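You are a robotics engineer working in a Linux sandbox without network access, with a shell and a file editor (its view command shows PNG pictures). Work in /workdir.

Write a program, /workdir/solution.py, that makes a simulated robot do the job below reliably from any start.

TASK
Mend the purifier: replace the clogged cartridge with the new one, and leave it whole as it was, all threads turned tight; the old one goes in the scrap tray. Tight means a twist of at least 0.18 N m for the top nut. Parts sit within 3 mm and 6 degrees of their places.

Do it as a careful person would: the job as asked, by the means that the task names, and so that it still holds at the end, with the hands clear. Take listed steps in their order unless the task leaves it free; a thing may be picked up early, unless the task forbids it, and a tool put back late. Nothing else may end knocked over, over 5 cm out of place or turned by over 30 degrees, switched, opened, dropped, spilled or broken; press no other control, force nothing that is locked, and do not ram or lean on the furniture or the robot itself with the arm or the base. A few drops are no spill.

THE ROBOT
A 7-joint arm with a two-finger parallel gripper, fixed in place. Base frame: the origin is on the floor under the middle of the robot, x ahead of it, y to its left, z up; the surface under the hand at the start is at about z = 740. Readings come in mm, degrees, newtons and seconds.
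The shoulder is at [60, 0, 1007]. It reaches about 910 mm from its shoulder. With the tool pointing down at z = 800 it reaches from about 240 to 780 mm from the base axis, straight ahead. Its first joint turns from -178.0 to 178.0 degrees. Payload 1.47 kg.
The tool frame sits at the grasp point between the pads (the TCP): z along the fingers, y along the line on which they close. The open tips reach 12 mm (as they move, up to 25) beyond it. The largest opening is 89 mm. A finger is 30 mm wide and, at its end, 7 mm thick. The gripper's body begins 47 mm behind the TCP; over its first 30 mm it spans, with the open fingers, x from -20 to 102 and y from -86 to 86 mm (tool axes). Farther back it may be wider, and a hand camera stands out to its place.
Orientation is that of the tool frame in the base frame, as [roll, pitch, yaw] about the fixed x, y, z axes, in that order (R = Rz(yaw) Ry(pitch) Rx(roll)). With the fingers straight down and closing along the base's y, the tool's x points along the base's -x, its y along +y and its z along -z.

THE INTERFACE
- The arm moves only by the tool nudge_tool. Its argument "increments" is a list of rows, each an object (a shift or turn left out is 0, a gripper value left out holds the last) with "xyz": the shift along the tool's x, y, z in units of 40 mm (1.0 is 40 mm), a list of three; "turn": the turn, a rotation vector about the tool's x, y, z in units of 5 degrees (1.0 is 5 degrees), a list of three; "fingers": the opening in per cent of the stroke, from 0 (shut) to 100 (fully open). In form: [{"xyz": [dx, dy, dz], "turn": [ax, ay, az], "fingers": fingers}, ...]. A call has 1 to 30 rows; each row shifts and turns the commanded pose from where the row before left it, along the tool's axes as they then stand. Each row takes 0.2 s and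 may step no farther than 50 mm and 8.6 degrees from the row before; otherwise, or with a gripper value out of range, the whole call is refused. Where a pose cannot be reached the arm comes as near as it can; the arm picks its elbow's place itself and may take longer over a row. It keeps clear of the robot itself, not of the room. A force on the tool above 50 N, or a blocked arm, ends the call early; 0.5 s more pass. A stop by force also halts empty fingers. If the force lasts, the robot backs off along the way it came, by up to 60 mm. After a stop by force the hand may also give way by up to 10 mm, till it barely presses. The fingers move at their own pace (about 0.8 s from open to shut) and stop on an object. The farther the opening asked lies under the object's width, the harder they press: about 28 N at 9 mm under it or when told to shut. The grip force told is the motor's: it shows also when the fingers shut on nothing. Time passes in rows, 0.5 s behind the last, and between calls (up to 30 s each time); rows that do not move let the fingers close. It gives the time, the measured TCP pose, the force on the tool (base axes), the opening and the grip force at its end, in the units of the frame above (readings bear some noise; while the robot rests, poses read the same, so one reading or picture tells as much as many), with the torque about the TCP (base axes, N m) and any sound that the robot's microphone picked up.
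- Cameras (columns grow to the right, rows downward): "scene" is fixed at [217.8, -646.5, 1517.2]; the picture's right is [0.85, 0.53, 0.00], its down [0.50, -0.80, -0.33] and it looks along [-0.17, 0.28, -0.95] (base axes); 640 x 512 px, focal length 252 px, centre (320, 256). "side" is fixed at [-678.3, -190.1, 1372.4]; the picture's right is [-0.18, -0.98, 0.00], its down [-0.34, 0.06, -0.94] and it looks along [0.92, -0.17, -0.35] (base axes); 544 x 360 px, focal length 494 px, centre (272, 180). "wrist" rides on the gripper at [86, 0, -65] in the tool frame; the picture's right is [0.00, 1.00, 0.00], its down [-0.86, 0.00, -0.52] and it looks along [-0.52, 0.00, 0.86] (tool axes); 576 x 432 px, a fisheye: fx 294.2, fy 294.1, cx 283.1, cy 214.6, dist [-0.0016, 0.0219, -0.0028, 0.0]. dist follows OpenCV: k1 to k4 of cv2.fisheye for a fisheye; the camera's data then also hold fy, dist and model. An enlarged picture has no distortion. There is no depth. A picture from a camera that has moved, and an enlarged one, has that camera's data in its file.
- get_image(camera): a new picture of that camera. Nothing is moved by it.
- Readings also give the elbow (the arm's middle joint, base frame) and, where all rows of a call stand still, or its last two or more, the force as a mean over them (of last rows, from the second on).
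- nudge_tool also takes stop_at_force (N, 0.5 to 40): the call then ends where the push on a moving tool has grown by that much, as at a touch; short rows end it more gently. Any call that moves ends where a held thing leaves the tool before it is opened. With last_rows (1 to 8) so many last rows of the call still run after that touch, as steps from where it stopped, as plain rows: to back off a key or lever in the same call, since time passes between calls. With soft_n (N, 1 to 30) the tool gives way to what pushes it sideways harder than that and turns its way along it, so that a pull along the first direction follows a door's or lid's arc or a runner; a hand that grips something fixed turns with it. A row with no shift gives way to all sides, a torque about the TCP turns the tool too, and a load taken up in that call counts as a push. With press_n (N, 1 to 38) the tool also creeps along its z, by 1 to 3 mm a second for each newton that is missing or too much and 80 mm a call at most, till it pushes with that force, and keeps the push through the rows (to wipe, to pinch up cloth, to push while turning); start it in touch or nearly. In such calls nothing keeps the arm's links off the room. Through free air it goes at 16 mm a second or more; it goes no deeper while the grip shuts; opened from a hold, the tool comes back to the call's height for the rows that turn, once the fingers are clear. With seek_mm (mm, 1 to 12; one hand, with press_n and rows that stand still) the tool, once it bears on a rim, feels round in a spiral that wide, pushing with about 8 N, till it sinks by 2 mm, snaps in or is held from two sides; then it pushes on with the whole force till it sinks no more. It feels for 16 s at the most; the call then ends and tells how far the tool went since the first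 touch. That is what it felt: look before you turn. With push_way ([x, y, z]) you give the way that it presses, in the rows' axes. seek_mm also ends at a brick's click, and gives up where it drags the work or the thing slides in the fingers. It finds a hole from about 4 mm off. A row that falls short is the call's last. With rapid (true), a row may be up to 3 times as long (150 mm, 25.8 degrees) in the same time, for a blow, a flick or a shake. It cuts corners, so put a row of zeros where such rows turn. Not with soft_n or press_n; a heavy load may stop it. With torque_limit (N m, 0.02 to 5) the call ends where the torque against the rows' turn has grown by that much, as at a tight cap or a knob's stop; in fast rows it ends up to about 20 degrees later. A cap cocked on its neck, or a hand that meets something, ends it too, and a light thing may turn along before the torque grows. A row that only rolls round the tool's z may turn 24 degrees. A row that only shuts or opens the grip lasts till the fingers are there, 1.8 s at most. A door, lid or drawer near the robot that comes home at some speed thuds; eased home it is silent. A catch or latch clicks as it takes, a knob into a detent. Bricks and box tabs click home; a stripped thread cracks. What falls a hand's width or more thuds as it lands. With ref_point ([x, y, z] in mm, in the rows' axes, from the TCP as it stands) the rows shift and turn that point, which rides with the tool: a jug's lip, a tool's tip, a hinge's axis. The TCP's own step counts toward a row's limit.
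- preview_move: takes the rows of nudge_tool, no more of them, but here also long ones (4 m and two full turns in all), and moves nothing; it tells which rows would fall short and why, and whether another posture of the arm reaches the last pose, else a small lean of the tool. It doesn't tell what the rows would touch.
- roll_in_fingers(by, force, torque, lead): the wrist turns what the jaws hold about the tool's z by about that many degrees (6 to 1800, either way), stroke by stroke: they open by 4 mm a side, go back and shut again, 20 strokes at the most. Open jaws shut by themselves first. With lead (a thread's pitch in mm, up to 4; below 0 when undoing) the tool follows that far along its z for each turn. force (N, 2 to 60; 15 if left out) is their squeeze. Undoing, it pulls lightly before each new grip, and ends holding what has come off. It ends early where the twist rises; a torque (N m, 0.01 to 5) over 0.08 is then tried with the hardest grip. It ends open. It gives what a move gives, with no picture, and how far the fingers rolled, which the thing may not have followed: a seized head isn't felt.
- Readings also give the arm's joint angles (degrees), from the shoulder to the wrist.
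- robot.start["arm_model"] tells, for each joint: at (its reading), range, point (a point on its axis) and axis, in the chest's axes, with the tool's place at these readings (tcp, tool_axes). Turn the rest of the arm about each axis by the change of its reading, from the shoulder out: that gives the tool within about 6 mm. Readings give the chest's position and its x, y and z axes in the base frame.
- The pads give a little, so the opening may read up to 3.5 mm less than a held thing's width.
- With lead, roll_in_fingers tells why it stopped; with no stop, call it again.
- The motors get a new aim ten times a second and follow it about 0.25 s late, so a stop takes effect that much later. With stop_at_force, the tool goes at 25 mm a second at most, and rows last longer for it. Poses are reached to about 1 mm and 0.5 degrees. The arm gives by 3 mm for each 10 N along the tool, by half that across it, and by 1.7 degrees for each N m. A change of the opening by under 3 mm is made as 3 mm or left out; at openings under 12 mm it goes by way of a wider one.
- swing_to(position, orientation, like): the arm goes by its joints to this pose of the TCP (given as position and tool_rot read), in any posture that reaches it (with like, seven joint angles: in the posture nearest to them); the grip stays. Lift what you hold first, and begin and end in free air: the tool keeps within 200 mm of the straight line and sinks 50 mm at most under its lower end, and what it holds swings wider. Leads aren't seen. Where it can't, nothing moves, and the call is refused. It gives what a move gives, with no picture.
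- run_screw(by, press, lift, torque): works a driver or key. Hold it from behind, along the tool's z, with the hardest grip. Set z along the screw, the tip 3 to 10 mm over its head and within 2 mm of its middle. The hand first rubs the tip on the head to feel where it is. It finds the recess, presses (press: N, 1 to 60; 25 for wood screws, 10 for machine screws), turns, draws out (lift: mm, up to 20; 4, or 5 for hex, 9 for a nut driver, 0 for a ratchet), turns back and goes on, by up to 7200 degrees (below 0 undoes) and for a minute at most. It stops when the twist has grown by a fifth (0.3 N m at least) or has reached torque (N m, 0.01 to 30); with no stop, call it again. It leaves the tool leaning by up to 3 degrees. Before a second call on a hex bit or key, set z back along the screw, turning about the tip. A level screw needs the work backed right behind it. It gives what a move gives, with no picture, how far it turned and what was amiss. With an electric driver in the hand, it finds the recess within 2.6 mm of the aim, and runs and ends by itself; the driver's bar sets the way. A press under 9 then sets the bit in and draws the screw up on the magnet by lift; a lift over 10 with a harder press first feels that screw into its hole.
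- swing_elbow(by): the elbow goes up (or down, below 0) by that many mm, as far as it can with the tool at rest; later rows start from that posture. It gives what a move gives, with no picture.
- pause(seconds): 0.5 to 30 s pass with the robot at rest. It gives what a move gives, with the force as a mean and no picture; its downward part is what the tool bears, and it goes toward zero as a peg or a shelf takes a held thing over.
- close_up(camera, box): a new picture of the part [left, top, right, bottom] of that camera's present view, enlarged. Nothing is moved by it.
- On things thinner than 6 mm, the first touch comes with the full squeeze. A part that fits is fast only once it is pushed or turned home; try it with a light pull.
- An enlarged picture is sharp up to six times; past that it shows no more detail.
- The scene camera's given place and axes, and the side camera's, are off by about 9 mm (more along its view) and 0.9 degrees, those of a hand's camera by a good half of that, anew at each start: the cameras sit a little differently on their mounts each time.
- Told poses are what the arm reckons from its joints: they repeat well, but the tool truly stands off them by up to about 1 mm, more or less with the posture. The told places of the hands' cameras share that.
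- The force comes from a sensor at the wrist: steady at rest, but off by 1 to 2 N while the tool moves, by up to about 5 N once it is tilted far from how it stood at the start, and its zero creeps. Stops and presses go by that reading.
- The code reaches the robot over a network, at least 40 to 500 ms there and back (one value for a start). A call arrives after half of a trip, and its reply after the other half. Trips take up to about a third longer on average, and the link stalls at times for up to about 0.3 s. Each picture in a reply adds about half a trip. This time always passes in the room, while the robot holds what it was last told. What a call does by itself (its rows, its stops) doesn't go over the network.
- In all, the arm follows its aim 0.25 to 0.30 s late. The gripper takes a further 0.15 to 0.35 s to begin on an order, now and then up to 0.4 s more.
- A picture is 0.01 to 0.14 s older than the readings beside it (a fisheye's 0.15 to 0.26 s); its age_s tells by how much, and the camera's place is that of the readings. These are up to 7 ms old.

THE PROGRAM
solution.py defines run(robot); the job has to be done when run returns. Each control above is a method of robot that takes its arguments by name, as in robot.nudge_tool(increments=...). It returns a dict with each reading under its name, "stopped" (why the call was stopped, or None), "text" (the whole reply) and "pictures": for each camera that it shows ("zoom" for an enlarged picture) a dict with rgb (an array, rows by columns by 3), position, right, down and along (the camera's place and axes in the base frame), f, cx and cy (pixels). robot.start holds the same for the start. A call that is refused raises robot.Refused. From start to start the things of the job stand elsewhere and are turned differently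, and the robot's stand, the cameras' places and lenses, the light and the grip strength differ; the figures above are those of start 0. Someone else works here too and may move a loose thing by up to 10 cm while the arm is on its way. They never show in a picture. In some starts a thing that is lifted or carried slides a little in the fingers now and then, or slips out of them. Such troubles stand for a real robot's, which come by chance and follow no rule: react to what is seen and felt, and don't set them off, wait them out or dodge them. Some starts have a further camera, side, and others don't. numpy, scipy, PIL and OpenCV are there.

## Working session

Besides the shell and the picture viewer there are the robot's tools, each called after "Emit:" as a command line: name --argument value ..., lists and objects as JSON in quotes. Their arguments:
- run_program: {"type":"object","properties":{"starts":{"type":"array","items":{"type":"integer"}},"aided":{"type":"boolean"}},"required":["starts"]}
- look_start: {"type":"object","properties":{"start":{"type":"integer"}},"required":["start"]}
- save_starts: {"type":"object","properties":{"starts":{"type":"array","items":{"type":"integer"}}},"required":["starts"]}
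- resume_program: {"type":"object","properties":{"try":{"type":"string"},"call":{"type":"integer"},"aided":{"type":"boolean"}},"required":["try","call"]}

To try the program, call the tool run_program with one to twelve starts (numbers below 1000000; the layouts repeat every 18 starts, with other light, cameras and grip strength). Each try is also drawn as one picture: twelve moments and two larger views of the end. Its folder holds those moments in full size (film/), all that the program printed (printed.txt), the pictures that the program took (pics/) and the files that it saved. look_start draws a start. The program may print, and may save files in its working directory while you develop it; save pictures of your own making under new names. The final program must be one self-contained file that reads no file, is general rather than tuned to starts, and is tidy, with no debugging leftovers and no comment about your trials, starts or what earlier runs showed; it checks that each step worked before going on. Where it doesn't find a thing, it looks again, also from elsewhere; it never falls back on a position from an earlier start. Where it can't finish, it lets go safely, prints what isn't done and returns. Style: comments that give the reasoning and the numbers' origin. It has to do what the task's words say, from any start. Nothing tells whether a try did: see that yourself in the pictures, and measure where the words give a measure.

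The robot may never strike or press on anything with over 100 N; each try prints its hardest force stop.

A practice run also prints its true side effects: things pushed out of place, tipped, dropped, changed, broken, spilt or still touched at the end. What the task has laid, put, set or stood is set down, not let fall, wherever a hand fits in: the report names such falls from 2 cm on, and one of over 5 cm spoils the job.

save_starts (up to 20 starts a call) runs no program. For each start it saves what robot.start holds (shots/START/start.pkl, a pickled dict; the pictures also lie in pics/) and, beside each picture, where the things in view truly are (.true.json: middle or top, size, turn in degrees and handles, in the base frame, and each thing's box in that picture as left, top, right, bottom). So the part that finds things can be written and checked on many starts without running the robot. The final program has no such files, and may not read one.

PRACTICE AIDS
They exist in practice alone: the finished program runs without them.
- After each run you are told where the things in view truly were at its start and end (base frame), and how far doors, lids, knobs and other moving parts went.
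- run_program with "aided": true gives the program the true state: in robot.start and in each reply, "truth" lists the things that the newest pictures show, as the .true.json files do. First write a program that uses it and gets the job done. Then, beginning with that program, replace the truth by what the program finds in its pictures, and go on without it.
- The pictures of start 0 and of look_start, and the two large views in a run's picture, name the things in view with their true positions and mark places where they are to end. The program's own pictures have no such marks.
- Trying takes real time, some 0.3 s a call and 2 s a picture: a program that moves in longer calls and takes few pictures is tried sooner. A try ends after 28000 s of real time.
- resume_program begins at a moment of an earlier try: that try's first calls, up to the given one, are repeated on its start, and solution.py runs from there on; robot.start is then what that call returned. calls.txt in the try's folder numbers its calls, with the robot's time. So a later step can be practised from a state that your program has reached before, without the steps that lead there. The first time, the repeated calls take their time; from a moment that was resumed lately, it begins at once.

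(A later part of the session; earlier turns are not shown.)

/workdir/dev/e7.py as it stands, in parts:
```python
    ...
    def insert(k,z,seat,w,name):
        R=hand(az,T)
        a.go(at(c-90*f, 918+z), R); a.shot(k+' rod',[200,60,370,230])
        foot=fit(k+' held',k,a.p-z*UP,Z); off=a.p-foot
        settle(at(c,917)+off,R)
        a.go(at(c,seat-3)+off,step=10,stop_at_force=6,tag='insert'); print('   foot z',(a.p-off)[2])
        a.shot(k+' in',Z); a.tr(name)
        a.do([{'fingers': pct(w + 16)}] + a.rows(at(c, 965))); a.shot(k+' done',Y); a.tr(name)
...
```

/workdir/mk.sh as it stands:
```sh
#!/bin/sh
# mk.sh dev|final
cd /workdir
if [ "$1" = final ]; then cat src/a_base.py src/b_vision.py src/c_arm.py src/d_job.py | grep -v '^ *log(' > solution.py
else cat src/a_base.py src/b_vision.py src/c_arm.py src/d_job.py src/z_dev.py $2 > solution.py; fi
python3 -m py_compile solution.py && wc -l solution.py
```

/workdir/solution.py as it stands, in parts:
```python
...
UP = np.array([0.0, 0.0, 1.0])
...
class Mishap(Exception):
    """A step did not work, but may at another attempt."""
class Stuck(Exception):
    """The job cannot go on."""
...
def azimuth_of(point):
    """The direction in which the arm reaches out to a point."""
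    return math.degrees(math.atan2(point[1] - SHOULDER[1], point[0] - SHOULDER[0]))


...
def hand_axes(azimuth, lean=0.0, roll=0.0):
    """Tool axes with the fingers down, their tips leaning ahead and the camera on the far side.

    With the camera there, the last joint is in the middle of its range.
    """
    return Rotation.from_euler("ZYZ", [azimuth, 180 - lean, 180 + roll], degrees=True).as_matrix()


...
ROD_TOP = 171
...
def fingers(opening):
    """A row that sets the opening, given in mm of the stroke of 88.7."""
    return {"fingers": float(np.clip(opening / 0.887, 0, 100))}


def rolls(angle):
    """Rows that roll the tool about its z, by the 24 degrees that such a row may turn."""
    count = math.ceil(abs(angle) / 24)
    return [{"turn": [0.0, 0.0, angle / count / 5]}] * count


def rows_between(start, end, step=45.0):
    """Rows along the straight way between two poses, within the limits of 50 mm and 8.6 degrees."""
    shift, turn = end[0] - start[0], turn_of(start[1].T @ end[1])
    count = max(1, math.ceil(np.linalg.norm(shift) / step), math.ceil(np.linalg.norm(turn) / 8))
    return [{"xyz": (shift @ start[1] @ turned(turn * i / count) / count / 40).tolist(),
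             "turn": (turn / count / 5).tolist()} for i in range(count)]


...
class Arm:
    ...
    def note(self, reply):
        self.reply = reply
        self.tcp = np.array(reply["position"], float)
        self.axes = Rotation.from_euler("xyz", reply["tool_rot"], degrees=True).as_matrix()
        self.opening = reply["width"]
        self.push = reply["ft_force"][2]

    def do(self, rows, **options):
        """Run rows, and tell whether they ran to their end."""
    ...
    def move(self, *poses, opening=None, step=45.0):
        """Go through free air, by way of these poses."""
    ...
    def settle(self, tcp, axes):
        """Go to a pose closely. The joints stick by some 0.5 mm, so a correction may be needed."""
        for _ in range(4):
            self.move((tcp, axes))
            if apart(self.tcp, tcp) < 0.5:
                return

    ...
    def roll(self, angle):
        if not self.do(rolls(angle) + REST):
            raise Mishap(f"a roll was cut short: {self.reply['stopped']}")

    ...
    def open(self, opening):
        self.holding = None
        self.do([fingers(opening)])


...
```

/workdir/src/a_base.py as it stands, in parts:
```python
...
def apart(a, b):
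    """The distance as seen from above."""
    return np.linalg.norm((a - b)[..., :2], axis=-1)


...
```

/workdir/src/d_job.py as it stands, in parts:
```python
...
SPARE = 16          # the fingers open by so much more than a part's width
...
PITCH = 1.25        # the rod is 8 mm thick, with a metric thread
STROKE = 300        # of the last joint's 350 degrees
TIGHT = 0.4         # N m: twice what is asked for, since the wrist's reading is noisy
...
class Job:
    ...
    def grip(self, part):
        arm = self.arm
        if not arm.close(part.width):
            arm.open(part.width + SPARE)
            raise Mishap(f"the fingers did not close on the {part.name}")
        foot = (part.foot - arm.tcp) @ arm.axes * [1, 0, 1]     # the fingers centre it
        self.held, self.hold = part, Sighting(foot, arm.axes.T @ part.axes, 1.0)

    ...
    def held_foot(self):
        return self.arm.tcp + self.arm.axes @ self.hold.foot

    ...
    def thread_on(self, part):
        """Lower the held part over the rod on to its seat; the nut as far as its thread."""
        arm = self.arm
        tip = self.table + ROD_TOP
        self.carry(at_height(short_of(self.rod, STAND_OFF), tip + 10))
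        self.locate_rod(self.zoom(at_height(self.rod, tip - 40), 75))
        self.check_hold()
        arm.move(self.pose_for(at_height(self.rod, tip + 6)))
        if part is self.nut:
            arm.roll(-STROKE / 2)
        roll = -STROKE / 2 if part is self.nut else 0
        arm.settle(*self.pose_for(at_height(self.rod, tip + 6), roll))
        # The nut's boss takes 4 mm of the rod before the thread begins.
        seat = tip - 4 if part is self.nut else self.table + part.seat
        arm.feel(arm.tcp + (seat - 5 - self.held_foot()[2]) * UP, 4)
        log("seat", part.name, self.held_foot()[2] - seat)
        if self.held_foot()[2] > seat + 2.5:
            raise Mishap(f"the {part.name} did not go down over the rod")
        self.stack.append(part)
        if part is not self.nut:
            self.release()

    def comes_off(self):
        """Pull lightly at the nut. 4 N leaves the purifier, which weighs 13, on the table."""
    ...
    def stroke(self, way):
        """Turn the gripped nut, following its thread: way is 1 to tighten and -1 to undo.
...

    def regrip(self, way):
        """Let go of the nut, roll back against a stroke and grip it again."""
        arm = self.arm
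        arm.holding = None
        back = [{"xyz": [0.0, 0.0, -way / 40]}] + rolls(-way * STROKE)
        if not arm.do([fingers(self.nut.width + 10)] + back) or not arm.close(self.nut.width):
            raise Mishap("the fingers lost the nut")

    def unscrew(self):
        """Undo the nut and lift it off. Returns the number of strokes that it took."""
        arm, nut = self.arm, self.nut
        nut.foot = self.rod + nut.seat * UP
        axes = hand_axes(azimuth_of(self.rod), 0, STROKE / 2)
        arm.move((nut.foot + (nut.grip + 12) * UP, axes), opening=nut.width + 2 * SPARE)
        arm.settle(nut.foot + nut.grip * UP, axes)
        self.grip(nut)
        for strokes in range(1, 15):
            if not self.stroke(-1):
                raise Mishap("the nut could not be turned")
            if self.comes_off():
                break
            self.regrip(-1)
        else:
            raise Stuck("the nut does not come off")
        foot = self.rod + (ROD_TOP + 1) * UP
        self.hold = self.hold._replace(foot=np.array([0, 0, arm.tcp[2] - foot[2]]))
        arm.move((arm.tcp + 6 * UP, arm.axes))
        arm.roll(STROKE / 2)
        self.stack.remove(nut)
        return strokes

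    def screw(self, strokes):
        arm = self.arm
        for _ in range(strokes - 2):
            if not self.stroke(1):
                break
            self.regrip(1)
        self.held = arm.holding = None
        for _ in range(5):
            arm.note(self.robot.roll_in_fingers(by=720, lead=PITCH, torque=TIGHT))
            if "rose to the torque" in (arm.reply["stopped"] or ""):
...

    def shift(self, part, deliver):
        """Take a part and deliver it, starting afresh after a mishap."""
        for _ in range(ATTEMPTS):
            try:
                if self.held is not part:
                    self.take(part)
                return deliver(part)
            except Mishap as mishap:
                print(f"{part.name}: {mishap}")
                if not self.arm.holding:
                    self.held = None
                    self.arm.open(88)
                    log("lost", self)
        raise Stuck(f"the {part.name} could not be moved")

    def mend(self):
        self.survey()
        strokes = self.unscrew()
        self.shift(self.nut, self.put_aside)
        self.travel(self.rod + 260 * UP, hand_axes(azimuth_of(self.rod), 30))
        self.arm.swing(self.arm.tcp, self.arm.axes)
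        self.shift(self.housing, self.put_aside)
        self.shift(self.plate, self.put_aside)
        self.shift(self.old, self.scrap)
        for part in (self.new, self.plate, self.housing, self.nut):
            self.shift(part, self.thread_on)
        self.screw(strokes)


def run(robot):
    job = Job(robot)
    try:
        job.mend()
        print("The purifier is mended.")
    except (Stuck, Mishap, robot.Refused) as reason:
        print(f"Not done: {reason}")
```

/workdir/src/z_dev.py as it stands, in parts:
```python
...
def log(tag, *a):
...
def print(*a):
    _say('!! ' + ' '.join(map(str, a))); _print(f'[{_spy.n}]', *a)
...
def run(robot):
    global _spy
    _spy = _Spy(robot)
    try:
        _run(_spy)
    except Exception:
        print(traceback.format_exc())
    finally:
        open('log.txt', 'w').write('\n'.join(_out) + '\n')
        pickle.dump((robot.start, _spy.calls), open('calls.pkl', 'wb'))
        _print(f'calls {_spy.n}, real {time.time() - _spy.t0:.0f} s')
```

```bash
cd /workdir; cut -c1-200 runs/012_start15/log.txt; for s in 2 9 4; do grep -E "^  " runs/012_start$s/log.txt; done
sed -i 's/return np.linalg.norm((a - b)\[..., :2\], axis=-1)/return np.linalg.norm(a[..., :2] - b[..., :2], axis=-1)/' src/a_base.py
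```

```text
1 t=4.0 swing<survey p=[453.8, 274.4, 1170.3] F=[-0.1, 0.2, 0.4] w=88.8  
2 t=5.4 swing<survey p=[453.8, 274.4, 1170.1] F=[-0.1, 0.0, 0.3] w=88.8  
3 get_image wide<survey new c [773.0, 265.0, 778.0]; press [607.0, 395.0, 866.0]; filte [607.0, 395.0, 836.0]; top n [607.0, 395.0, 910.0]; clogg [607.0, 395.0, 818.0]; scrap [402.0, 600.0, 744.0]
  find [605.4 396.  738.8] 0.62
4 t=9.3 move<confirm<survey p=[580.3, 378.4, 972.7] F=[-0.1, 0.0, 0.2] w=88.8  
5 close_up zoom<confirm<survey new c [773.0, 265.0, 778.0]; press [607.0, 395.0, 866.0]; filte [607.0, 395.0, 836.0]; top n [607.0, 395.0, 910.0]; clogg [607.0, 395.0, 818.0]; scrap [402.0, 600.0, 744
  find [606.  394.8 736. ] 0.73
6 t=12.3 move<confirm<survey p=[590.0, 383.6, 951.6] F=[-0.4, 0.1, 0.1] w=88.8  
7 close_up zoom<confirm<survey new c [773.0, 265.0, 778.0]; press [607.0, 395.0, 866.0]; filte [607.0, 395.0, 836.0]; top n [607.0, 395.0, 910.0]; clogg [607.0, 395.0, 818.0]; scrap [402.0, 600.0, 744
8 t=15.3 roll<confirm<survey p=[589.8, 383.7, 952.0] F=[-0.3, 0.4, 0.1] w=88.8  
9 close_up zoom<confirm<survey new c [773.0, 265.0, 778.0]; press [607.0, 395.0, 866.0]; filte [607.0, 395.0, 836.0]; top n [607.0, 395.0, 910.0]; clogg [607.0, 395.0, 818.0]; scrap [402.0, 600.0, 744
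10 t=19.2 roll<confirm<survey p=[590.2, 383.0, 951.9] F=[-0.1, 0.1, 0.1] w=88.8  
11 close_up zoom<confirm<survey new c [773.0, 265.0, 778.0]; press [607.0, 395.0, 866.0]; filte [607.0, 395.0, 836.0]; top n [607.0, 395.0, 910.0]; clogg [607.0, 395.0, 818.0]; scrap [402.0, 600.0, 74
  calibrate [607.7 394.8 739. ] 0.74 [0.69, -2.46, -3.36, -0.32, 0.11, 0.37]
  find_tray [404.4 598.1 743. ]
  find [773.6 264.5 738.3] 0.84
12 t=23.4 move<unscrew p=[607.5, 395.2, 937.5] F=[0.0, 0.0, 0.2] w=68.0  
13 t=25.0 move<settle<unscrew p=[607.5, 394.8, 925.6] F=[-0.1, -0.1, 0.0] w=68.0  
14 t=27.5 close<grip<unscrew p=[607.0, 395.0, 925.6] F=[-3.0, 0.1, 0.2] w=35.5  
15 t=31.6 stroke<unscrew p=[607.4, 394.5, 926.8] F=[-1.0, 0.8, -1.5] w=35.2  
16 t=33.4 feel<comes_off<unscrew p=[607.4, 394.5, 926.8] F=[-1.1, -0.5, -2.0] w=35.2 stopped in row 5: the force on the tool changed by as much as was asked; the commanded pose now lies on the ro 
17 t=37.7 regrip<unscrew p=[607.5, 395.3, 925.7] F=[0.0, 0.0, -0.3] w=45.2  
18 t=39.8 close<regrip<unscrew p=[607.3, 395.1, 926.0] F=[-2.9, 0.3, 0.5] w=35.2  
19 t=43.8 stroke<unscrew p=[607.7, 394.5, 927.0] F=[-0.6, 1.2, -1.8] w=35.2  
20 t=45.7 feel<comes_off<unscrew p=[607.7, 394.5, 927.0] F=[-1.2, 0.1, -1.5] w=35.2 stopped in row 4: the force on the tool changed by as much as was asked; the commanded pose now lies on the ro 
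21 t=50.1 regrip<unscrew p=[608.0, 394.7, 926.5] F=[0.3, 0.2, 0.4] w=45.2  
22 t=52.2 close<regrip<unscrew p=[607.1, 395.2, 926.3] F=[-2.5, 0.1, 0.4] w=35.2  
23 t=56.2 stroke<unscrew p=[608.1, 394.6, 927.4] F=[-0.8, 0.2, -1.6] w=35.2  
24 t=58.0 feel<comes_off<unscrew p=[608.1, 394.6, 927.4] F=[-1.0, -0.6, -2.3] w=35.2 stopped in row 5: the force on the tool changed by as much as was asked; the commanded pose now lies on the ro 
25 t=62.4 regrip<unscrew p=[608.0, 394.9, 926.1] F=[-0.2, 0.0, 0.4] w=45.2  
26 t=64.5 close<regrip<unscrew p=[607.5, 395.2, 926.2] F=[-2.7, 0.4, 0.6] w=35.2  
27 t=68.5 stroke<unscrew p=[607.8, 394.5, 927.5] F=[-0.4, 1.2, -1.5] w=35.2  
28 t=70.3 feel<comes_off<unscrew p=[607.8, 394.5, 927.5] F=[-1.0, -0.3, -2.1] w=35.2 stopped in row 5: the force on the tool changed by as much as was asked; the commanded pose now lies on the ro 
29 t=74.7 regrip<unscrew p=[607.7, 395.4, 926.8] F=[-0.1, 0.1, 0.5] w=45.2  
30 t=76.5 close<regrip<unscrew p=[607.4, 395.3, 926.4] F=[-1.6, 0.2, 0.8] w=35.2  
31 t=80.4 stroke<unscrew p=[608.2, 394.5, 927.6] F=[0.0, 0.5, -1.2] w=35.2  
32 t=82.4 feel<comes_off<unscrew p=[608.1, 394.5, 927.6] F=[-1.0, -0.8, -1.8] w=35.2 stopped in row 5: the force on the tool changed by as much as was asked; the commanded pose now lies on the ro 
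33 t=86.7 regrip<unscrew p=[608.0, 395.0, 927.1] F=[-0.5, 0.1, 0.1] w=46.0  
34 t=88.5 close<regrip<unscrew p=[607.2, 395.3, 927.1] F=[-3.0, 0.1, 0.8] w=35.2  
35 t=92.5 stroke<unscrew p=[607.9, 394.4, 928.2] F=[-0.9, 0.6, 0.3] w=35.2  
36 t=94.2 feel<comes_off<unscrew p=[607.9, 394.4, 928.3] F=[-0.7, 0.3, -0.8] w=34.8 stopped in row 3: the force on the tool changed by as much as was asked; the commanded pose now lies on the ro 
37 t=99.2 regrip<unscrew p=[607.6, 394.1, 927.3] F=[0.5, 0.4, 0.1] w=46.0  
38 t=101.5 close<regrip<unscrew p=[607.1, 394.6, 927.7] F=[-2.6, 0.3, 0.5] w=34.8  
39 t=105.5 stroke<unscrew p=[607.1, 394.4, 928.8] F=[-0.1, 0.7, -1.7] w=34.8  
40 t=107.4 feel<comes_off<unscrew p=[607.1, 394.4, 928.8] F=[-1.0, -0.3, -1.9] w=34.8 stopped in row 5: the force on the tool changed by as much as was asked; the commanded pose now lies on the ro 
41 t=111.8 regrip<unscrew p=[607.6, 394.2, 928.5] F=[-0.2, -0.2, 0.4] w=46.0  
42 t=113.4 close<regrip<unscrew p=[607.1, 394.8, 927.8] F=[-1.5, 0.0, 0.6] w=34.8  
43 t=117.5 stroke<unscrew p=[607.7, 394.0, 929.9] F=[-0.2, 0.0, 0.0] w=34.8  
44 t=120.0 feel<comes_off<unscrew p=[607.5, 394.0, 935.0] F=[0.2, -0.2, 0.0] w=34.8  
45 t=121.6 move<unscrew p=[607.8, 393.7, 940.7] F=[0.1, -0.1, 0.0] w=34.8  
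46 t=124.3 roll<unscrew p=[608.0, 394.2, 940.7] F=[-0.3, 0.0, -0.2] w=34.8  
!! Traceback (most recent call last):
  File "solution.py", line 1165, in run
    _run(_spy)
    ~~~~^^^^^^
  File "solution.py", line 1110, in run
    job.mend()
    ~~~~~~~~^^
  File "solution.py", line 1096, in mend
    self.shift(self.nut, self.put_aside)
    ~~~~~~~~~~^^^^^^^^^^^^^^^^^^^^^^^^^^
  File "solution.py", line 1084, in shift
    return deliver(part)
  File "solution.py", line 972, in put_aside
    site = self.free_site(part, refused)
  File "solution.py", line 847, in free_site
    sites = sites[(apart(sites[:, None], posts) - posts[:, 2]).min(1) > part.radius + 40]
                   ~~~~~^^^^^^^^^^^^^^^^^^^^^^^
  File "solution.py", line 68, in apart
    return np.linalg.norm((a - b)[..., :2], axis=-1)
                           ~~^~~
ValueError: operands could not be broadcast together with shapes (350,1,3) (49,4) 

  find [658.  -51.6 739.3] 0.71
  find [657.1 -51.9 739.9] 0.68
  calibrate [658.4 -50.7 740. ] 0.77 [-1.1, -1.84, -0.24, -0.2, -0.03, 0.21]
  find_tray [658.4 235.8 744. ]
  find [ 672.8 -276.3  739.4] 0.84
  File "solution.py", line 1165, in run
    _run(_spy)
    ~~~~^^^^^^
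  File "solution.py", line 1110, in run
    job.mend()
    ~~~~~~~~^^
  File "solution.py", line 1096, in mend
    self.shift(self.nut, self.put_aside)
    ~~~~~~~~~~^^^^^^^^^^^^^^^^^^^^^^^^^^
  File "solution.py", line 1084, in shift
    return deliver(part)
  File "solution.py", line 972, in put_aside
    site = self.free_site(part, refused)
  File "solution.py", line 847, in free_site
    sites = sites[(apart(sites[:, None], posts) - posts[:, 2]).min(1) > part.radius + 40]
                   ~~~~~^^^^^^^^^^^^^^^^^^^^^^^
  File "solution.py", line 68, in apart
    return np.linalg.norm((a - b)[..., :2], axis=-1)
                           ~~^~~
  find [ 393.8 -539.9  739.7] 0.70
  find [ 394.9 -538.2  741.9] 0.73
  calibrate [ 395.4 -535.9  740.8] 0.75 [-1.12, 1.79, 0.99, 0.02, -0.19, -0.58]
  find_tray [ 595.7 -332.7  744.8]
  find [ 240.5 -804.8  740.3] 0.84
  File "solution.py", line 1165, in run
    _run(_spy)
    ~~~~^^^^^^
  File "solution.py", line 1110, in run
    job.mend()
    ~~~~~~~~^^
  File "solution.py", line 1096, in mend
    self.shift(self.nut, self.put_aside)
    ~~~~~~~~~~^^^^^^^^^^^^^^^^^^^^^^^^^^
  File "solution.py", line 1084, in shift
    return deliver(part)
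  File "solution.py", line 972, in put_aside
    site = self.free_site(part, refused)
  File "solution.py", line 847, in free_site
    sites = sites[(apart(sites[:, None], posts) - posts[:, 2]).min(1) > part.radius + 40]
                   ~~~~~^^^^^^^^^^^^^^^^^^^^^^^
  File "solution.py", line 68, in apart
    return np.linalg.norm((a - b)[..., :2], axis=-1)
                           ~~^~~
  find [657.5  96.7 740.8] 0.67
  find [656.5  97.2 746.8] 0.64
  calibrate [658.8  99.5 739.2] 0.74 [-1.73, -2.19, 7.4, 0.15, -0.09, -0.42]
  find_tray [658.8 384.5 743.2]
  find [ 662.7 -231.   738.8] 0.80
  File "solution.py", line 1165, in run
    _run(_spy)
    ~~~~^^^^^^
  File "solution.py", line 1110, in run
    job.mend()
    ~~~~~~~~^^
  File "solution.py", line 1096, in mend
    self.shift(self.nut, self.put_aside)
    ~~~~~~~~~~^^^^^^^^^^^^^^^^^^^^^^^^^^
  File "solution.py", line 1084, in shift
    return deliver(part)
  File "solution.py", line 972, in put_aside
    site = self.free_site(part, refused)
  File "solution.py", line 847, in free_site
    sites = sites[(apart(sites[:, None], posts) - posts[:, 2]).min(1) > part.radius + 40]
                   ~~~~~^^^^^^^^^^^^^^^^^^^^^^^
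  File "solution.py", line 68, in apart
    return np.linalg.norm((a - b)[..., :2], axis=-1)
                           ~~^~~
```

```bash
cd /workdir; python3 - <<'E'
s=open('src/d_job.py').read()
a=s.index('    def regrip(self, way):'); b=s.index('    def shift(self, part, deliver):')
s=s[:a]+'''    def regrip(self, way):
        """After a stroke: let go of the nut, roll back and grip it at its new height."""
        arm, nut = self.arm, self.nut
        z = np.clip(nut.foot[2] - way * PITCH * STROKE / 360 - self.table, nut.seat, THREAD_TOP)
        nut.foot = self.rod + z * UP
        self.held = arm.holding = None
        back = rows_between((arm.tcp, arm.axes), (nut.foot + nut.grip * UP, arm.axes))
        if not arm.do([fingers(nut.width + 10)] + back + rolls(-way * STROKE)):
            raise Mishap("the hand could not roll back")
        self.grip(nut)

    def unscrew(self):
        """Undo the nut and lift it off."""
        arm, nut = self.arm, self.nut
        nut.foot = self.rod + nut.seat * UP
        axes = hand_axes(azimuth_of(self.rod), 0, STROKE / 2)
        arm.move((nut.foot + (nut.grip + 12) * UP, axes), opening=nut.width + 2 * SPARE)
        arm.settle(nut.foot + nut.grip * UP, axes)
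        self.grip(nut)
        for _ in range(14):     # twice what the thread needs
            if not self.stroke(-1):
                raise Mishap("the nut could not be turned")
            if self.comes_off():
                break
            self.regrip(-1)
        else:
            raise Stuck("the nut does not come off")
        arm.move((arm.tcp + (self.table + ROD_TOP + 6 - self.held_foot()[2]) * UP, arm.axes))
        arm.roll(STROKE / 2)
        self.stack.remove(nut)

    def screw(self):
        arm, nut = self.arm, self.nut
        nut.foot = self.rod + THREAD_TOP * UP
        while nut.foot[2] - PITCH * STROKE / 360 > self.table + nut.seat + 0.5:
            if not self.stroke(1):
                break
            self.regrip(1)
        self.held = arm.holding = None
        for _ in range(5):
            arm.note(self.robot.roll_in_fingers(by=720, lead=PITCH, torque=TIGHT))
            log("roll", arm.reply["text"][-200:])
            if "rose to the torque" in (arm.reply["stopped"] or ""):
                break
        arm.open(self.nut.width + SPARE)
        arm.move((arm.tcp + 15 * UP, arm.axes))

'''+s[b:]
s=s.replace("strokes = self.unscrew()","self.unscrew()").replace("self.screw(strokes)","self.screw()")
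s=s.replace('''        # The nut's boss takes 4 mm of the rod before the thread begins.
        seat = tip - 4 if part is self.nut else self.table + part.seat''','''        seat = self.table + (THREAD_TOP if part is self.nut else part.seat)''')
s=s.replace('''STROKE = 300 ''','''THREAD_TOP = 167    # the nut's boss takes 4 mm of the rod before its thread begins
STROKE = 300 ''')
open('src/d_job.py','w').write(s)
s=open('src/z_dev.py').read()
s=s.replace("print(traceback.format_exc())","print(traceback.format_exc(limit=-2))")
open('src/z_dev.py','w').write(s)
E
./mk.sh dev
cat > dev/replay.py <<'E'
# replay.py run : feed the recorded replies to the present solution, as long as the kinds of call agree
import sys,pickle; sys.path.insert(0,'/workdir')
import os; os.chdir('/tmp')
import solution as S
start,calls=pickle.load(open(f'/workdir/runs/{sys.argv[1]}/calls.pkl','rb'))
class End(BaseException): pass
class R:
    class Refused(Exception): pass
    def __init__(s): s.start=start; s.i=0
    def __getattr__(s,name):
        def call(**kw):
            if s.i>=len(calls) or calls[s.i][0]!=name: raise End(f'{s.i} {name} {str(kw)[:200]}')
            s.i+=1; return calls[s.i-1][2]
        return call
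try: S.run(R())
except End as e: print('END',e)
E
for s in 2 9 15 4; do python3 dev/replay.py 012_start$s; done
```

```text
1173 solution.py
calls 46, real 2 s
END 46 nudge_tool {'increments': [{'xyz': [0.0012976576357934468, 0.0008650954279086646, -0.24783057789110385], 'turn': [0.0, 0.0, 0.0]}, {'xyz': [-1.0022729503297558, -0.29084067834473204, -0.006263198437573567], 'tur
calls 46, real 2 s
END 46 nudge_tool {'increments': [{'xyz': [0.0008516373408338981, 0.0008516321523677562, -0.24397364922177017], 'turn': [0.0, 0.0, 0.0]}, {'xyz': [-0.9654724686504343, -0.32342003986678086, -0.004499122401217338], 'tur
calls 46, real 2 s
END 46 nudge_tool {'increments': [{'xyz': [-0.00040442766836345996, 2.8364029447624275e-17, -0.23171974986890004], 'turn': [0.0, 0.0, 0.0]}, {'xyz': [-0.9349979111949895, -0.36399566373368125, 0.001631880861960296], 't
calls 46, real 2 s
END 46 nudge_tool {'increments': [{'xyz': [0.001126891789389526, -0.001126876342235752, -0.2152155613703131], 'turn': [0.0, 0.0, 0.0]}, {'xyz': [-0.9041635054604849, -0.344285321285071, -0.002931607003771806], 'turn': 
```

Emit:
run_program --starts '[2,3,4,5,6,7,8,9,10,11,13,15]' --aided true

```text
start 2: the program ran to its end; ended at 435 s after 213 calls; force stops 0; side effects: none; picture: runs/013_start2/film.png
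truly, at the start (base frame, mm): new cartridge middle [673.0, -275.0, 778.0], turned -101.0 degrees; pressure plate middle [658.0, -50.0, 866.0], turned -90.0 degrees; filter housing middle [658.0, -50.0, 836.0], turned -90.0 degrees; top nut middle [658.0, -50.0, 910.0], turned -90.0 degrees; clogged cartridge middle [658.0, -50.0, 818.0], turned -90.0 degrees; scrap tray top [658.0, 240.0, 744.0], turned -90.0 degrees; purifier base middle [668.0, -100.0, 825.0], turned -90.0 degrees
truly, at the end (base frame, mm): new cartridge middle [657.0, -50.0, 818.0], turned -121.0 degrees; pressure plate middle [657.0, -49.0, 866.0], turned -89.0 degrees; filter housing middle [658.0, -50.0, 836.0], turned -96.0 degrees; top nut middle [657.0, -49.0, 910.0], turned 115.0 degrees; clogged cartridge middle [657.0, 240.0, 782.0], turned -58.0 degrees; scrap tray top [658.0, 240.0, 744.0], turned -90.0 degrees; purifier base middle [668.0, -100.0, 825.0], turned -90.0 degrees; leaflet middle [875.0, -89.0, 873.0], turned -96.0 degrees; scrap tray middle [658.0, 240.0, 752.0], turned -90.0 degrees
[153] pressure plate: the pressure plate did not go down over the rod
[213] The purifier is mended.
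calls 213, real 680 s

start 3: the program ran to its end; ended at 423 s after 209 calls; force stops 0; side effects: none; picture: runs/013_start3/film.png
truly, at the start (base frame, mm): new cartridge middle [507.0, -514.0, 778.0], turned -133.0 degrees; pressure plate middle [607.0, -324.0, 866.0], turned -135.0 degrees; filter housing middle [607.0, -324.0, 836.0], turned -135.0 degrees; top nut middle [607.0, -324.0, 910.0], turned -135.0 degrees; clogged cartridge middle [607.0, -324.0, 818.0], turned -135.0 degrees; scrap tray top [812.0, -119.0, 744.0], turned -135.0 degrees
truly, at the end (base frame, mm): new cartridge middle [606.0, -324.0, 818.0], turned 165.0 degrees; pressure plate middle [606.0, -324.0, 866.0], turned -136.0 degrees; filter housing middle [607.0, -324.0, 836.0], turned -136.0 degrees; top nut middle [607.0, -324.0, 910.0], turned 82.0 degrees; clogged cartridge middle [813.0, -119.0, 782.0], turned -113.0 degrees; scrap tray top [812.0, -119.0, 744.0], turned -135.0 degrees; purifier base middle [578.0, -366.0, 825.0], turned -135.0 degrees; leaflet middle [831.0, -498.0, 873.0], turned -144.0 degrees; scrap tray middle [812.0, -119.0, 752.0], turned -135.0 degrees
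[209] The purifier is mended.
calls 209, real 670 s

start 4: the program ran to its end; ended at 438 s after 223 calls; force stops 0; side effects: purifier nut is still touched; picture: runs/013_start4/film.png
truly, at the start (base frame, mm): new cartridge middle [661.0, -229.0, 778.0], turned -34.0 degrees; pressure plate middle [658.0, 100.0, 866.0], turned -90.0 degrees; filter housing middle [658.0, 100.0, 836.0], turned -90.0 degrees; top nut middle [658.0, 100.0, 910.0], turned -90.0 degrees; clogged cartridge middle [658.0, 100.0, 818.0], turned -90.0 degrees; scrap tray top [658.0, 390.0, 744.0], turned -90.0 degrees
truly, at the end (base frame, mm): new cartridge middle [658.0, 100.0, 818.0], turned -4.0 degrees; pressure plate middle [658.0, 100.0, 866.0], turned -91.0 degrees; filter housing middle [659.0, 101.0, 836.0], turned -91.0 degrees; top nut middle [661.0, 98.0, 921.0], turned 145.0 degrees; clogged cartridge middle [658.0, 389.0, 782.0], turned -67.0 degrees; scrap tray top [658.0, 390.0, 744.0], turned -90.0 degrees; purifier base middle [668.0, 50.0, 825.0], turned -90.0 degrees; leaflet middle [902.0, 171.0, 873.0], turned -101.0 degrees; scrap tray middle [658.0, 390.0, 752.0], turned -90.0 degrees
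[181] top nut: the top nut did not go down over the rod
[189] top nut: the top nut did not go down over the rod
[199] top nut: the top nut did not go down over the rod
[209] top nut: the top nut did not go down over the rod
[216] top nut: the top nut did not go down over the rod
[223] top nut: the top nut did not go down over the rod
[223] Not done: the top nut could not be moved
calls 223, real 670 s

start 5: the program ran to its end; ended at 578 s after 261 calls; force stops 0; side effects: none; picture: runs/013_start5/film.png
truly, at the start (base frame, mm): new cartridge middle [713.0, -331.0, 778.0], turned -122.0 degrees; pressure plate middle [658.0, 0.0, 866.0], turned -90.0 degrees; filter housing middle [658.0, 0.0, 836.0], turned -90.0 degrees; top nut middle [658.0, 0.0, 910.0], turned -90.0 degrees; clogged cartridge middle [658.0, 0.0, 818.0], turned -90.0 degrees; scrap tray top [658.0, 290.0, 744.0], turned -90.0 degrees
truly, at the end (base frame, mm): new cartridge middle [659.0, 0.0, 818.0], turned -141.0 degrees; filter housing middle [659.0, 1.0, 836.0], turned -106.0 degrees; top nut middle [658.0, 0.0, 910.0], turned 164.0 degrees; clogged cartridge middle [658.0, 290.0, 782.0], turned -64.0 degrees; scrap tray top [658.0, 290.0, 744.0], turned -90.0 degrees; purifier base middle [668.0, -50.0, 825.0], turned -90.0 degrees; scrap tray middle [658.0, 290.0, 752.0], turned -90.0 degrees; leaflet middle [990.0, 86.0, 873.0], turned -82.0 degrees
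[115] new cartridge: the new cartridge is not where it was
[141] pressure plate: it slipped out of the fingers
[198] top nut: the top nut did not go down over the rod
[206] top nut: the top nut did not go down over the rod
[216] top nut: the top nut did not go down over the rod
[223] top nut: the top nut did not go down over the rod
[232] top nut: the top nut did not go down over the rod
[261] The purifier is mended.
calls 261, real 904 s

start 6: the program ran to its end; ended at 204 s after 91 calls; force stops 0; side effects: none; picture: runs/013_start6/film.png
truly, at the start (base frame, mm): new cartridge middle [126.0, -536.0, 778.0], turned -58.0 degrees; pressure plate middle [395.0, -536.0, 866.0], turned -135.0 degrees; filter housing middle [395.0, -536.0, 836.0], turned -135.0 degrees; top nut middle [395.0, -536.0, 910.0], turned -135.0 degrees; clogged cartridge middle [395.0, -536.0, 818.0], turned -135.0 degrees; scrap tray top [600.0, -331.0, 744.0], turned -135.0 degrees; purifier base middle [366.0, -579.0, 825.0], turned -135.0 degrees
truly, at the end (base frame, mm): new cartridge middle [126.0, -536.0, 778.0], turned -58.0 degrees; pressure plate middle [395.0, -536.0, 866.0], turned -135.0 degrees; filter housing middle [198.0, -315.0, 804.0], turned -152.0 degrees; top nut middle [394.0, -395.0, 750.0], turned -35.0 degrees; clogged cartridge middle [395.0, -536.0, 818.0], turned -135.0 degrees; scrap tray top [600.0, -331.0, 744.0], turned -135.0 degrees
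[65] housing: it slipped out of the fingers
[76] housing: it slipped out of the fingers
[91] Not done: the housing was not found
calls 91, real 349 s

start 7: the program ran to its end; ended at 465 s after 201 calls; force stops 0; side effects: none; picture: runs/013_start7/film.png
truly, at the start (base frame, mm): new cartridge middle [718.0, -246.0, 778.0], turned 154.0 degrees; pressure plate middle [708.0, 50.0, 866.0], turned -90.0 degrees; filter housing middle [708.0, 50.0, 836.0], turned -90.0 degrees; top nut middle [708.0, 50.0, 910.0], turned -90.0 degrees; clogged cartridge middle [708.0, 50.0, 818.0], turned -90.0 degrees; scrap tray top [708.0, 340.0, 744.0], turned -90.0 degrees
truly, at the end (base frame, mm): new cartridge middle [707.0, 50.0, 818.0], turned 178.0 degrees; pressure plate middle [708.0, 50.0, 866.0], turned -91.0 degrees; filter housing middle [707.0, 49.0, 836.0], turned -133.0 degrees; top nut middle [708.0, 50.0, 910.0], turned 127.0 degrees; clogged cartridge middle [707.0, 341.0, 782.0], turned -67.0 degrees; scrap tray top [708.0, 340.0, 744.0], turned -90.0 degrees; purifier base middle [718.0, 0.0, 825.0], turned -90.0 degrees; scrap tray middle [708.0, 340.0, 752.0], turned -90.0 degrees; leaflet middle [1067.0, 74.0, 873.0], turned -92.0 degrees
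[201] The purifier is mended.
calls 201, real 736 s

start 8: the program ran to its end; ended at 547 s after 254 calls; force stops 0; side effects: none; picture: runs/013_start8/film.png
truly, at the start (base frame, mm): new cartridge middle [503.0, -534.0, 778.0], turned 144.0 degrees; pressure plate middle [608.0, -250.0, 866.0], turned -90.0 degrees; filter housing middle [608.0, -250.0, 836.0], turned -90.0 degrees; top nut middle [608.0, -250.0, 910.0], turned -90.0 degrees; clogged cartridge middle [608.0, -250.0, 818.0], turned -90.0 degrees; scrap tray top [608.0, 40.0, 744.0], turned -90.0 degrees
truly, at the end (base frame, mm): new cartridge middle [617.0, -243.0, 818.0], turned 168.0 degrees; pressure plate middle [617.0, -243.0, 866.0], turned -87.0 degrees; filter housing middle [617.0, -242.0, 836.0], turned -1.0 degrees; top nut middle [363.0, -280.0, 758.0], turned -59.0 degrees; clogged cartridge middle [609.0, 38.0, 782.0], turned -55.0 degrees; scrap tray top [608.0, 40.0, 744.0], turned -90.0 degrees; purifier base middle [626.0, -293.0, 825.0], turned -91.0 degrees; leaflet middle [916.0, -210.0, 873.0], turned -100.0 degrees; scrap tray middle [608.0, 40.0, 752.0], turned -90.0 degrees
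[68] top nut: the top nut did not come down on its place
[89] top nut: it slipped out of the fingers
[243] top nut: the top nut did not go down over the rod
[254] Not done: the fingers did not close on the top nut
calls 254, real 760 s

start 9: the program ran to its end; ended at 414 s after 228 calls; force stops 0; side effects: purifier nut is still touched; picture: runs/013_start9/film.png
truly, at the start (base frame, mm): new cartridge middle [239.0, -801.0, 778.0], turned -85.0 degrees; pressure plate middle [395.0, -536.0, 866.0], turned -135.0 degrees; filter housing middle [395.0, -536.0, 836.0], turned -135.0 degrees; top nut middle [395.0, -536.0, 910.0], turned -135.0 degrees; clogged cartridge middle [395.0, -536.0, 818.0], turned -135.0 degrees; scrap tray top [600.0, -331.0, 744.0], turned -135.0 degrees
truly, at the end (base frame, mm): new cartridge middle [394.0, -536.0, 818.0], turned -66.0 degrees; pressure plate middle [395.0, -536.0, 866.0], turned 134.0 degrees; filter housing middle [395.0, -537.0, 836.0], turned -135.0 degrees; top nut middle [397.0, -538.0, 921.0], turned 107.0 degrees; clogged cartridge middle [598.0, -331.0, 782.0], turned -109.0 degrees; scrap tray top [600.0, -331.0, 744.0], turned -135.0 degrees; purifier base middle [366.0, -579.0, 825.0], turned -135.0 degrees; leaflet middle [586.0, -696.0, 873.0], turned -122.0 degrees; scrap tray middle [600.0, -331.0, 752.0], turned -135.0 degrees
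[136] pressure plate: the pressure plate is not where it was
[187] top nut: the top nut did not go down over the rod
[194] top nut: the top nut did not go down over the rod
[203] top nut: the top nut did not go down over the rod
[213] top nut: the top nut did not go down over the rod
[221] top nut: the top nut did not go down over the rod
[228] top nut: the top nut did not go down over the rod
[228] Not done: the top nut could not be moved
calls 228, real 639 s

start 10: the program ran to its end; ended at 113 s after 49 calls; force stops 0; side effects: none; picture: runs/013_start10/film.png
truly, at the start (base frame, mm): new cartridge middle [470.0, -223.0, 778.0], turned -62.0 degrees; pressure plate middle [658.0, 100.0, 866.0], turned -90.0 degrees; filter housing middle [658.0, 100.0, 836.0], turned -90.0 degrees; top nut middle [658.0, 100.0, 910.0], turned -90.0 degrees; clogged cartridge middle [658.0, 100.0, 818.0], turned -90.0 degrees; scrap tray top [658.0, 390.0, 744.0], turned -90.0 degrees
truly, at the end (base frame, mm): new cartridge middle [470.0, -223.0, 778.0], turned -62.0 degrees; pressure plate middle [658.0, 100.0, 866.0], turned -90.0 degrees; filter housing middle [658.0, 100.0, 836.0], turned -90.0 degrees; top nut middle [661.0, 219.0, 750.0], turned 107.0 degrees; clogged cartridge middle [658.0, 100.0, 818.0], turned -90.0 degrees; scrap tray top [658.0, 390.0, 744.0], turned -90.0 degrees; purifier base middle [668.0, 50.0, 825.0], turned -90.0 degrees; leaflet middle [900.0, 173.0, 873.0], turned -102.0 degrees; scrap tray middle [658.0, 390.0, 752.0], turned -90.0 degrees
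[49] Not done: the fingers did not close on the top nut
calls 49, real 232 s

start 11: the program ran to its end; ended at 439 s after 235 calls; force stops 0; side effects: purifier nut is still touched; picture: runs/013_start11/film.png
truly, at the start (base frame, mm): new cartridge middle [239.0, -592.0, 778.0], turned -168.0 degrees; pressure plate middle [430.0, -571.0, 866.0], turned -135.0 degrees; filter housing middle [430.0, -571.0, 836.0], turned -135.0 degrees; top nut middle [430.0, -571.0, 910.0], turned -135.0 degrees; clogged cartridge middle [430.0, -571.0, 818.0], turned -135.0 degrees; scrap tray top [635.0, -366.0, 744.0], turned -135.0 degrees
truly, at the end (base frame, mm): new cartridge middle [430.0, -572.0, 818.0], turned -132.0 degrees; pressure plate middle [429.0, -571.0, 866.0], turned -134.0 degrees; filter housing middle [430.0, -572.0, 836.0], turned -132.0 degrees; top nut middle [432.0, -574.0, 921.0], turned 108.0 degrees; clogged cartridge middle [634.0, -365.0, 782.0], turned -110.0 degrees; scrap tray top [635.0, -366.0, 744.0], turned -135.0 degrees; purifier base middle [401.0, -614.0, 825.0], turned -135.0 degrees; scrap tray middle [635.0, -366.0, 752.0], turned -135.0 degrees; leaflet middle [741.0, -701.0, 873.0], turned -139.0 degrees
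[170] housing: the housing did not go down over the rod
[194] top nut: the top nut did not go down over the rod
[202] top nut: the top nut did not go down over the rod
[210] top nut: the top nut did not go down over the rod
[219] top nut: the top nut did not go down over the rod
[227] top nut: the top nut did not go down over the rod
[235] top nut: the top nut did not go down over the rod
[235] Not done: the top nut could not be moved
calls 235, real 714 s

start 13: the program ran to its end; ended at 190 s after 75 calls; force stops 0; side effects: purifier nut is still touched; picture: runs/013_start13/film.png
truly, at the start (base frame, mm): new cartridge middle [204.0, -651.0, 778.0], turned -138.0 degrees; pressure plate middle [465.0, -536.0, 866.0], turned -135.0 degrees; filter housing middle [465.0, -536.0, 836.0], turned -135.0 degrees; top nut middle [465.0, -536.0, 910.0], turned -135.0 degrees; clogged cartridge middle [465.0, -536.0, 818.0], turned -135.0 degrees; scrap tray top [670.0, -331.0, 744.0], turned -135.0 degrees
truly, at the end (base frame, mm): new cartridge middle [204.0, -651.0, 778.0], turned -138.0 degrees; pressure plate middle [461.0, -534.0, 866.0], turned -132.0 degrees; filter housing middle [461.0, -534.0, 836.0], turned -131.0 degrees; top nut middle [461.0, -534.0, 916.0], turned 90.0 degrees; clogged cartridge middle [461.0, -534.0, 818.0], turned -132.0 degrees; scrap tray top [670.0, -331.0, 744.0], turned -135.0 degrees; purifier base middle [435.0, -578.0, 825.0], turned -132.0 degrees; leaflet middle [590.0, -808.0, 873.0], turned -142.0 degrees; scrap tray middle [670.0, -331.0, 752.0], turned -135.0 degrees
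[75] Not done: the nut does not come off
calls 75, real 356 s

start 15: the program ran to its end; ended at 508 s after 234 calls; force stops 0; side effects: purifier nut is still touched; picture: runs/013_start15/film.png
truly, at the start (base frame, mm): new cartridge middle [773.0, 265.0, 778.0], turned 136.0 degrees; pressure plate middle [607.0, 395.0, 866.0], turned -45.0 degrees; filter housing middle [607.0, 395.0, 836.0], turned -45.0 degrees; top nut middle [607.0, 395.0, 910.0], turned -45.0 degrees; clogged cartridge middle [607.0, 395.0, 818.0], turned -45.0 degrees; scrap tray top [402.0, 600.0, 744.0], turned -45.0 degrees
truly, at the end (base frame, mm): new cartridge middle [607.0, 395.0, 818.0], turned 91.0 degrees; pressure plate middle [607.0, 395.0, 866.0], turned -44.0 degrees; filter housing middle [606.0, 394.0, 836.0], turned -36.0 degrees; top nut middle [609.0, 395.0, 921.0], turned -162.0 degrees; clogged cartridge middle [401.0, 601.0, 782.0], turned -19.0 degrees; scrap tray top [402.0, 600.0, 744.0], turned -45.0 degrees; purifier base middle [649.0, 366.0, 825.0], turned -45.0 degrees; leaflet middle [764.0, 678.0, 873.0], turned -53.0 degrees; scrap tray middle [402.0, 600.0, 752.0], turned -45.0 degrees
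[68] housing: it slipped out of the fingers
[190] top nut: the top nut did not go down over the rod
[197] top nut: the top nut did not go down over the rod
[207] top nut: the top nut did not go down over the rod
[215] top nut: the top nut did not go down over the rod
[224] top nut: the top nut did not go down over the rod
[234] top nut: the top nut did not go down over the rod
[234] Not done: the top nut could not be moved
calls 234, real 748 s
```

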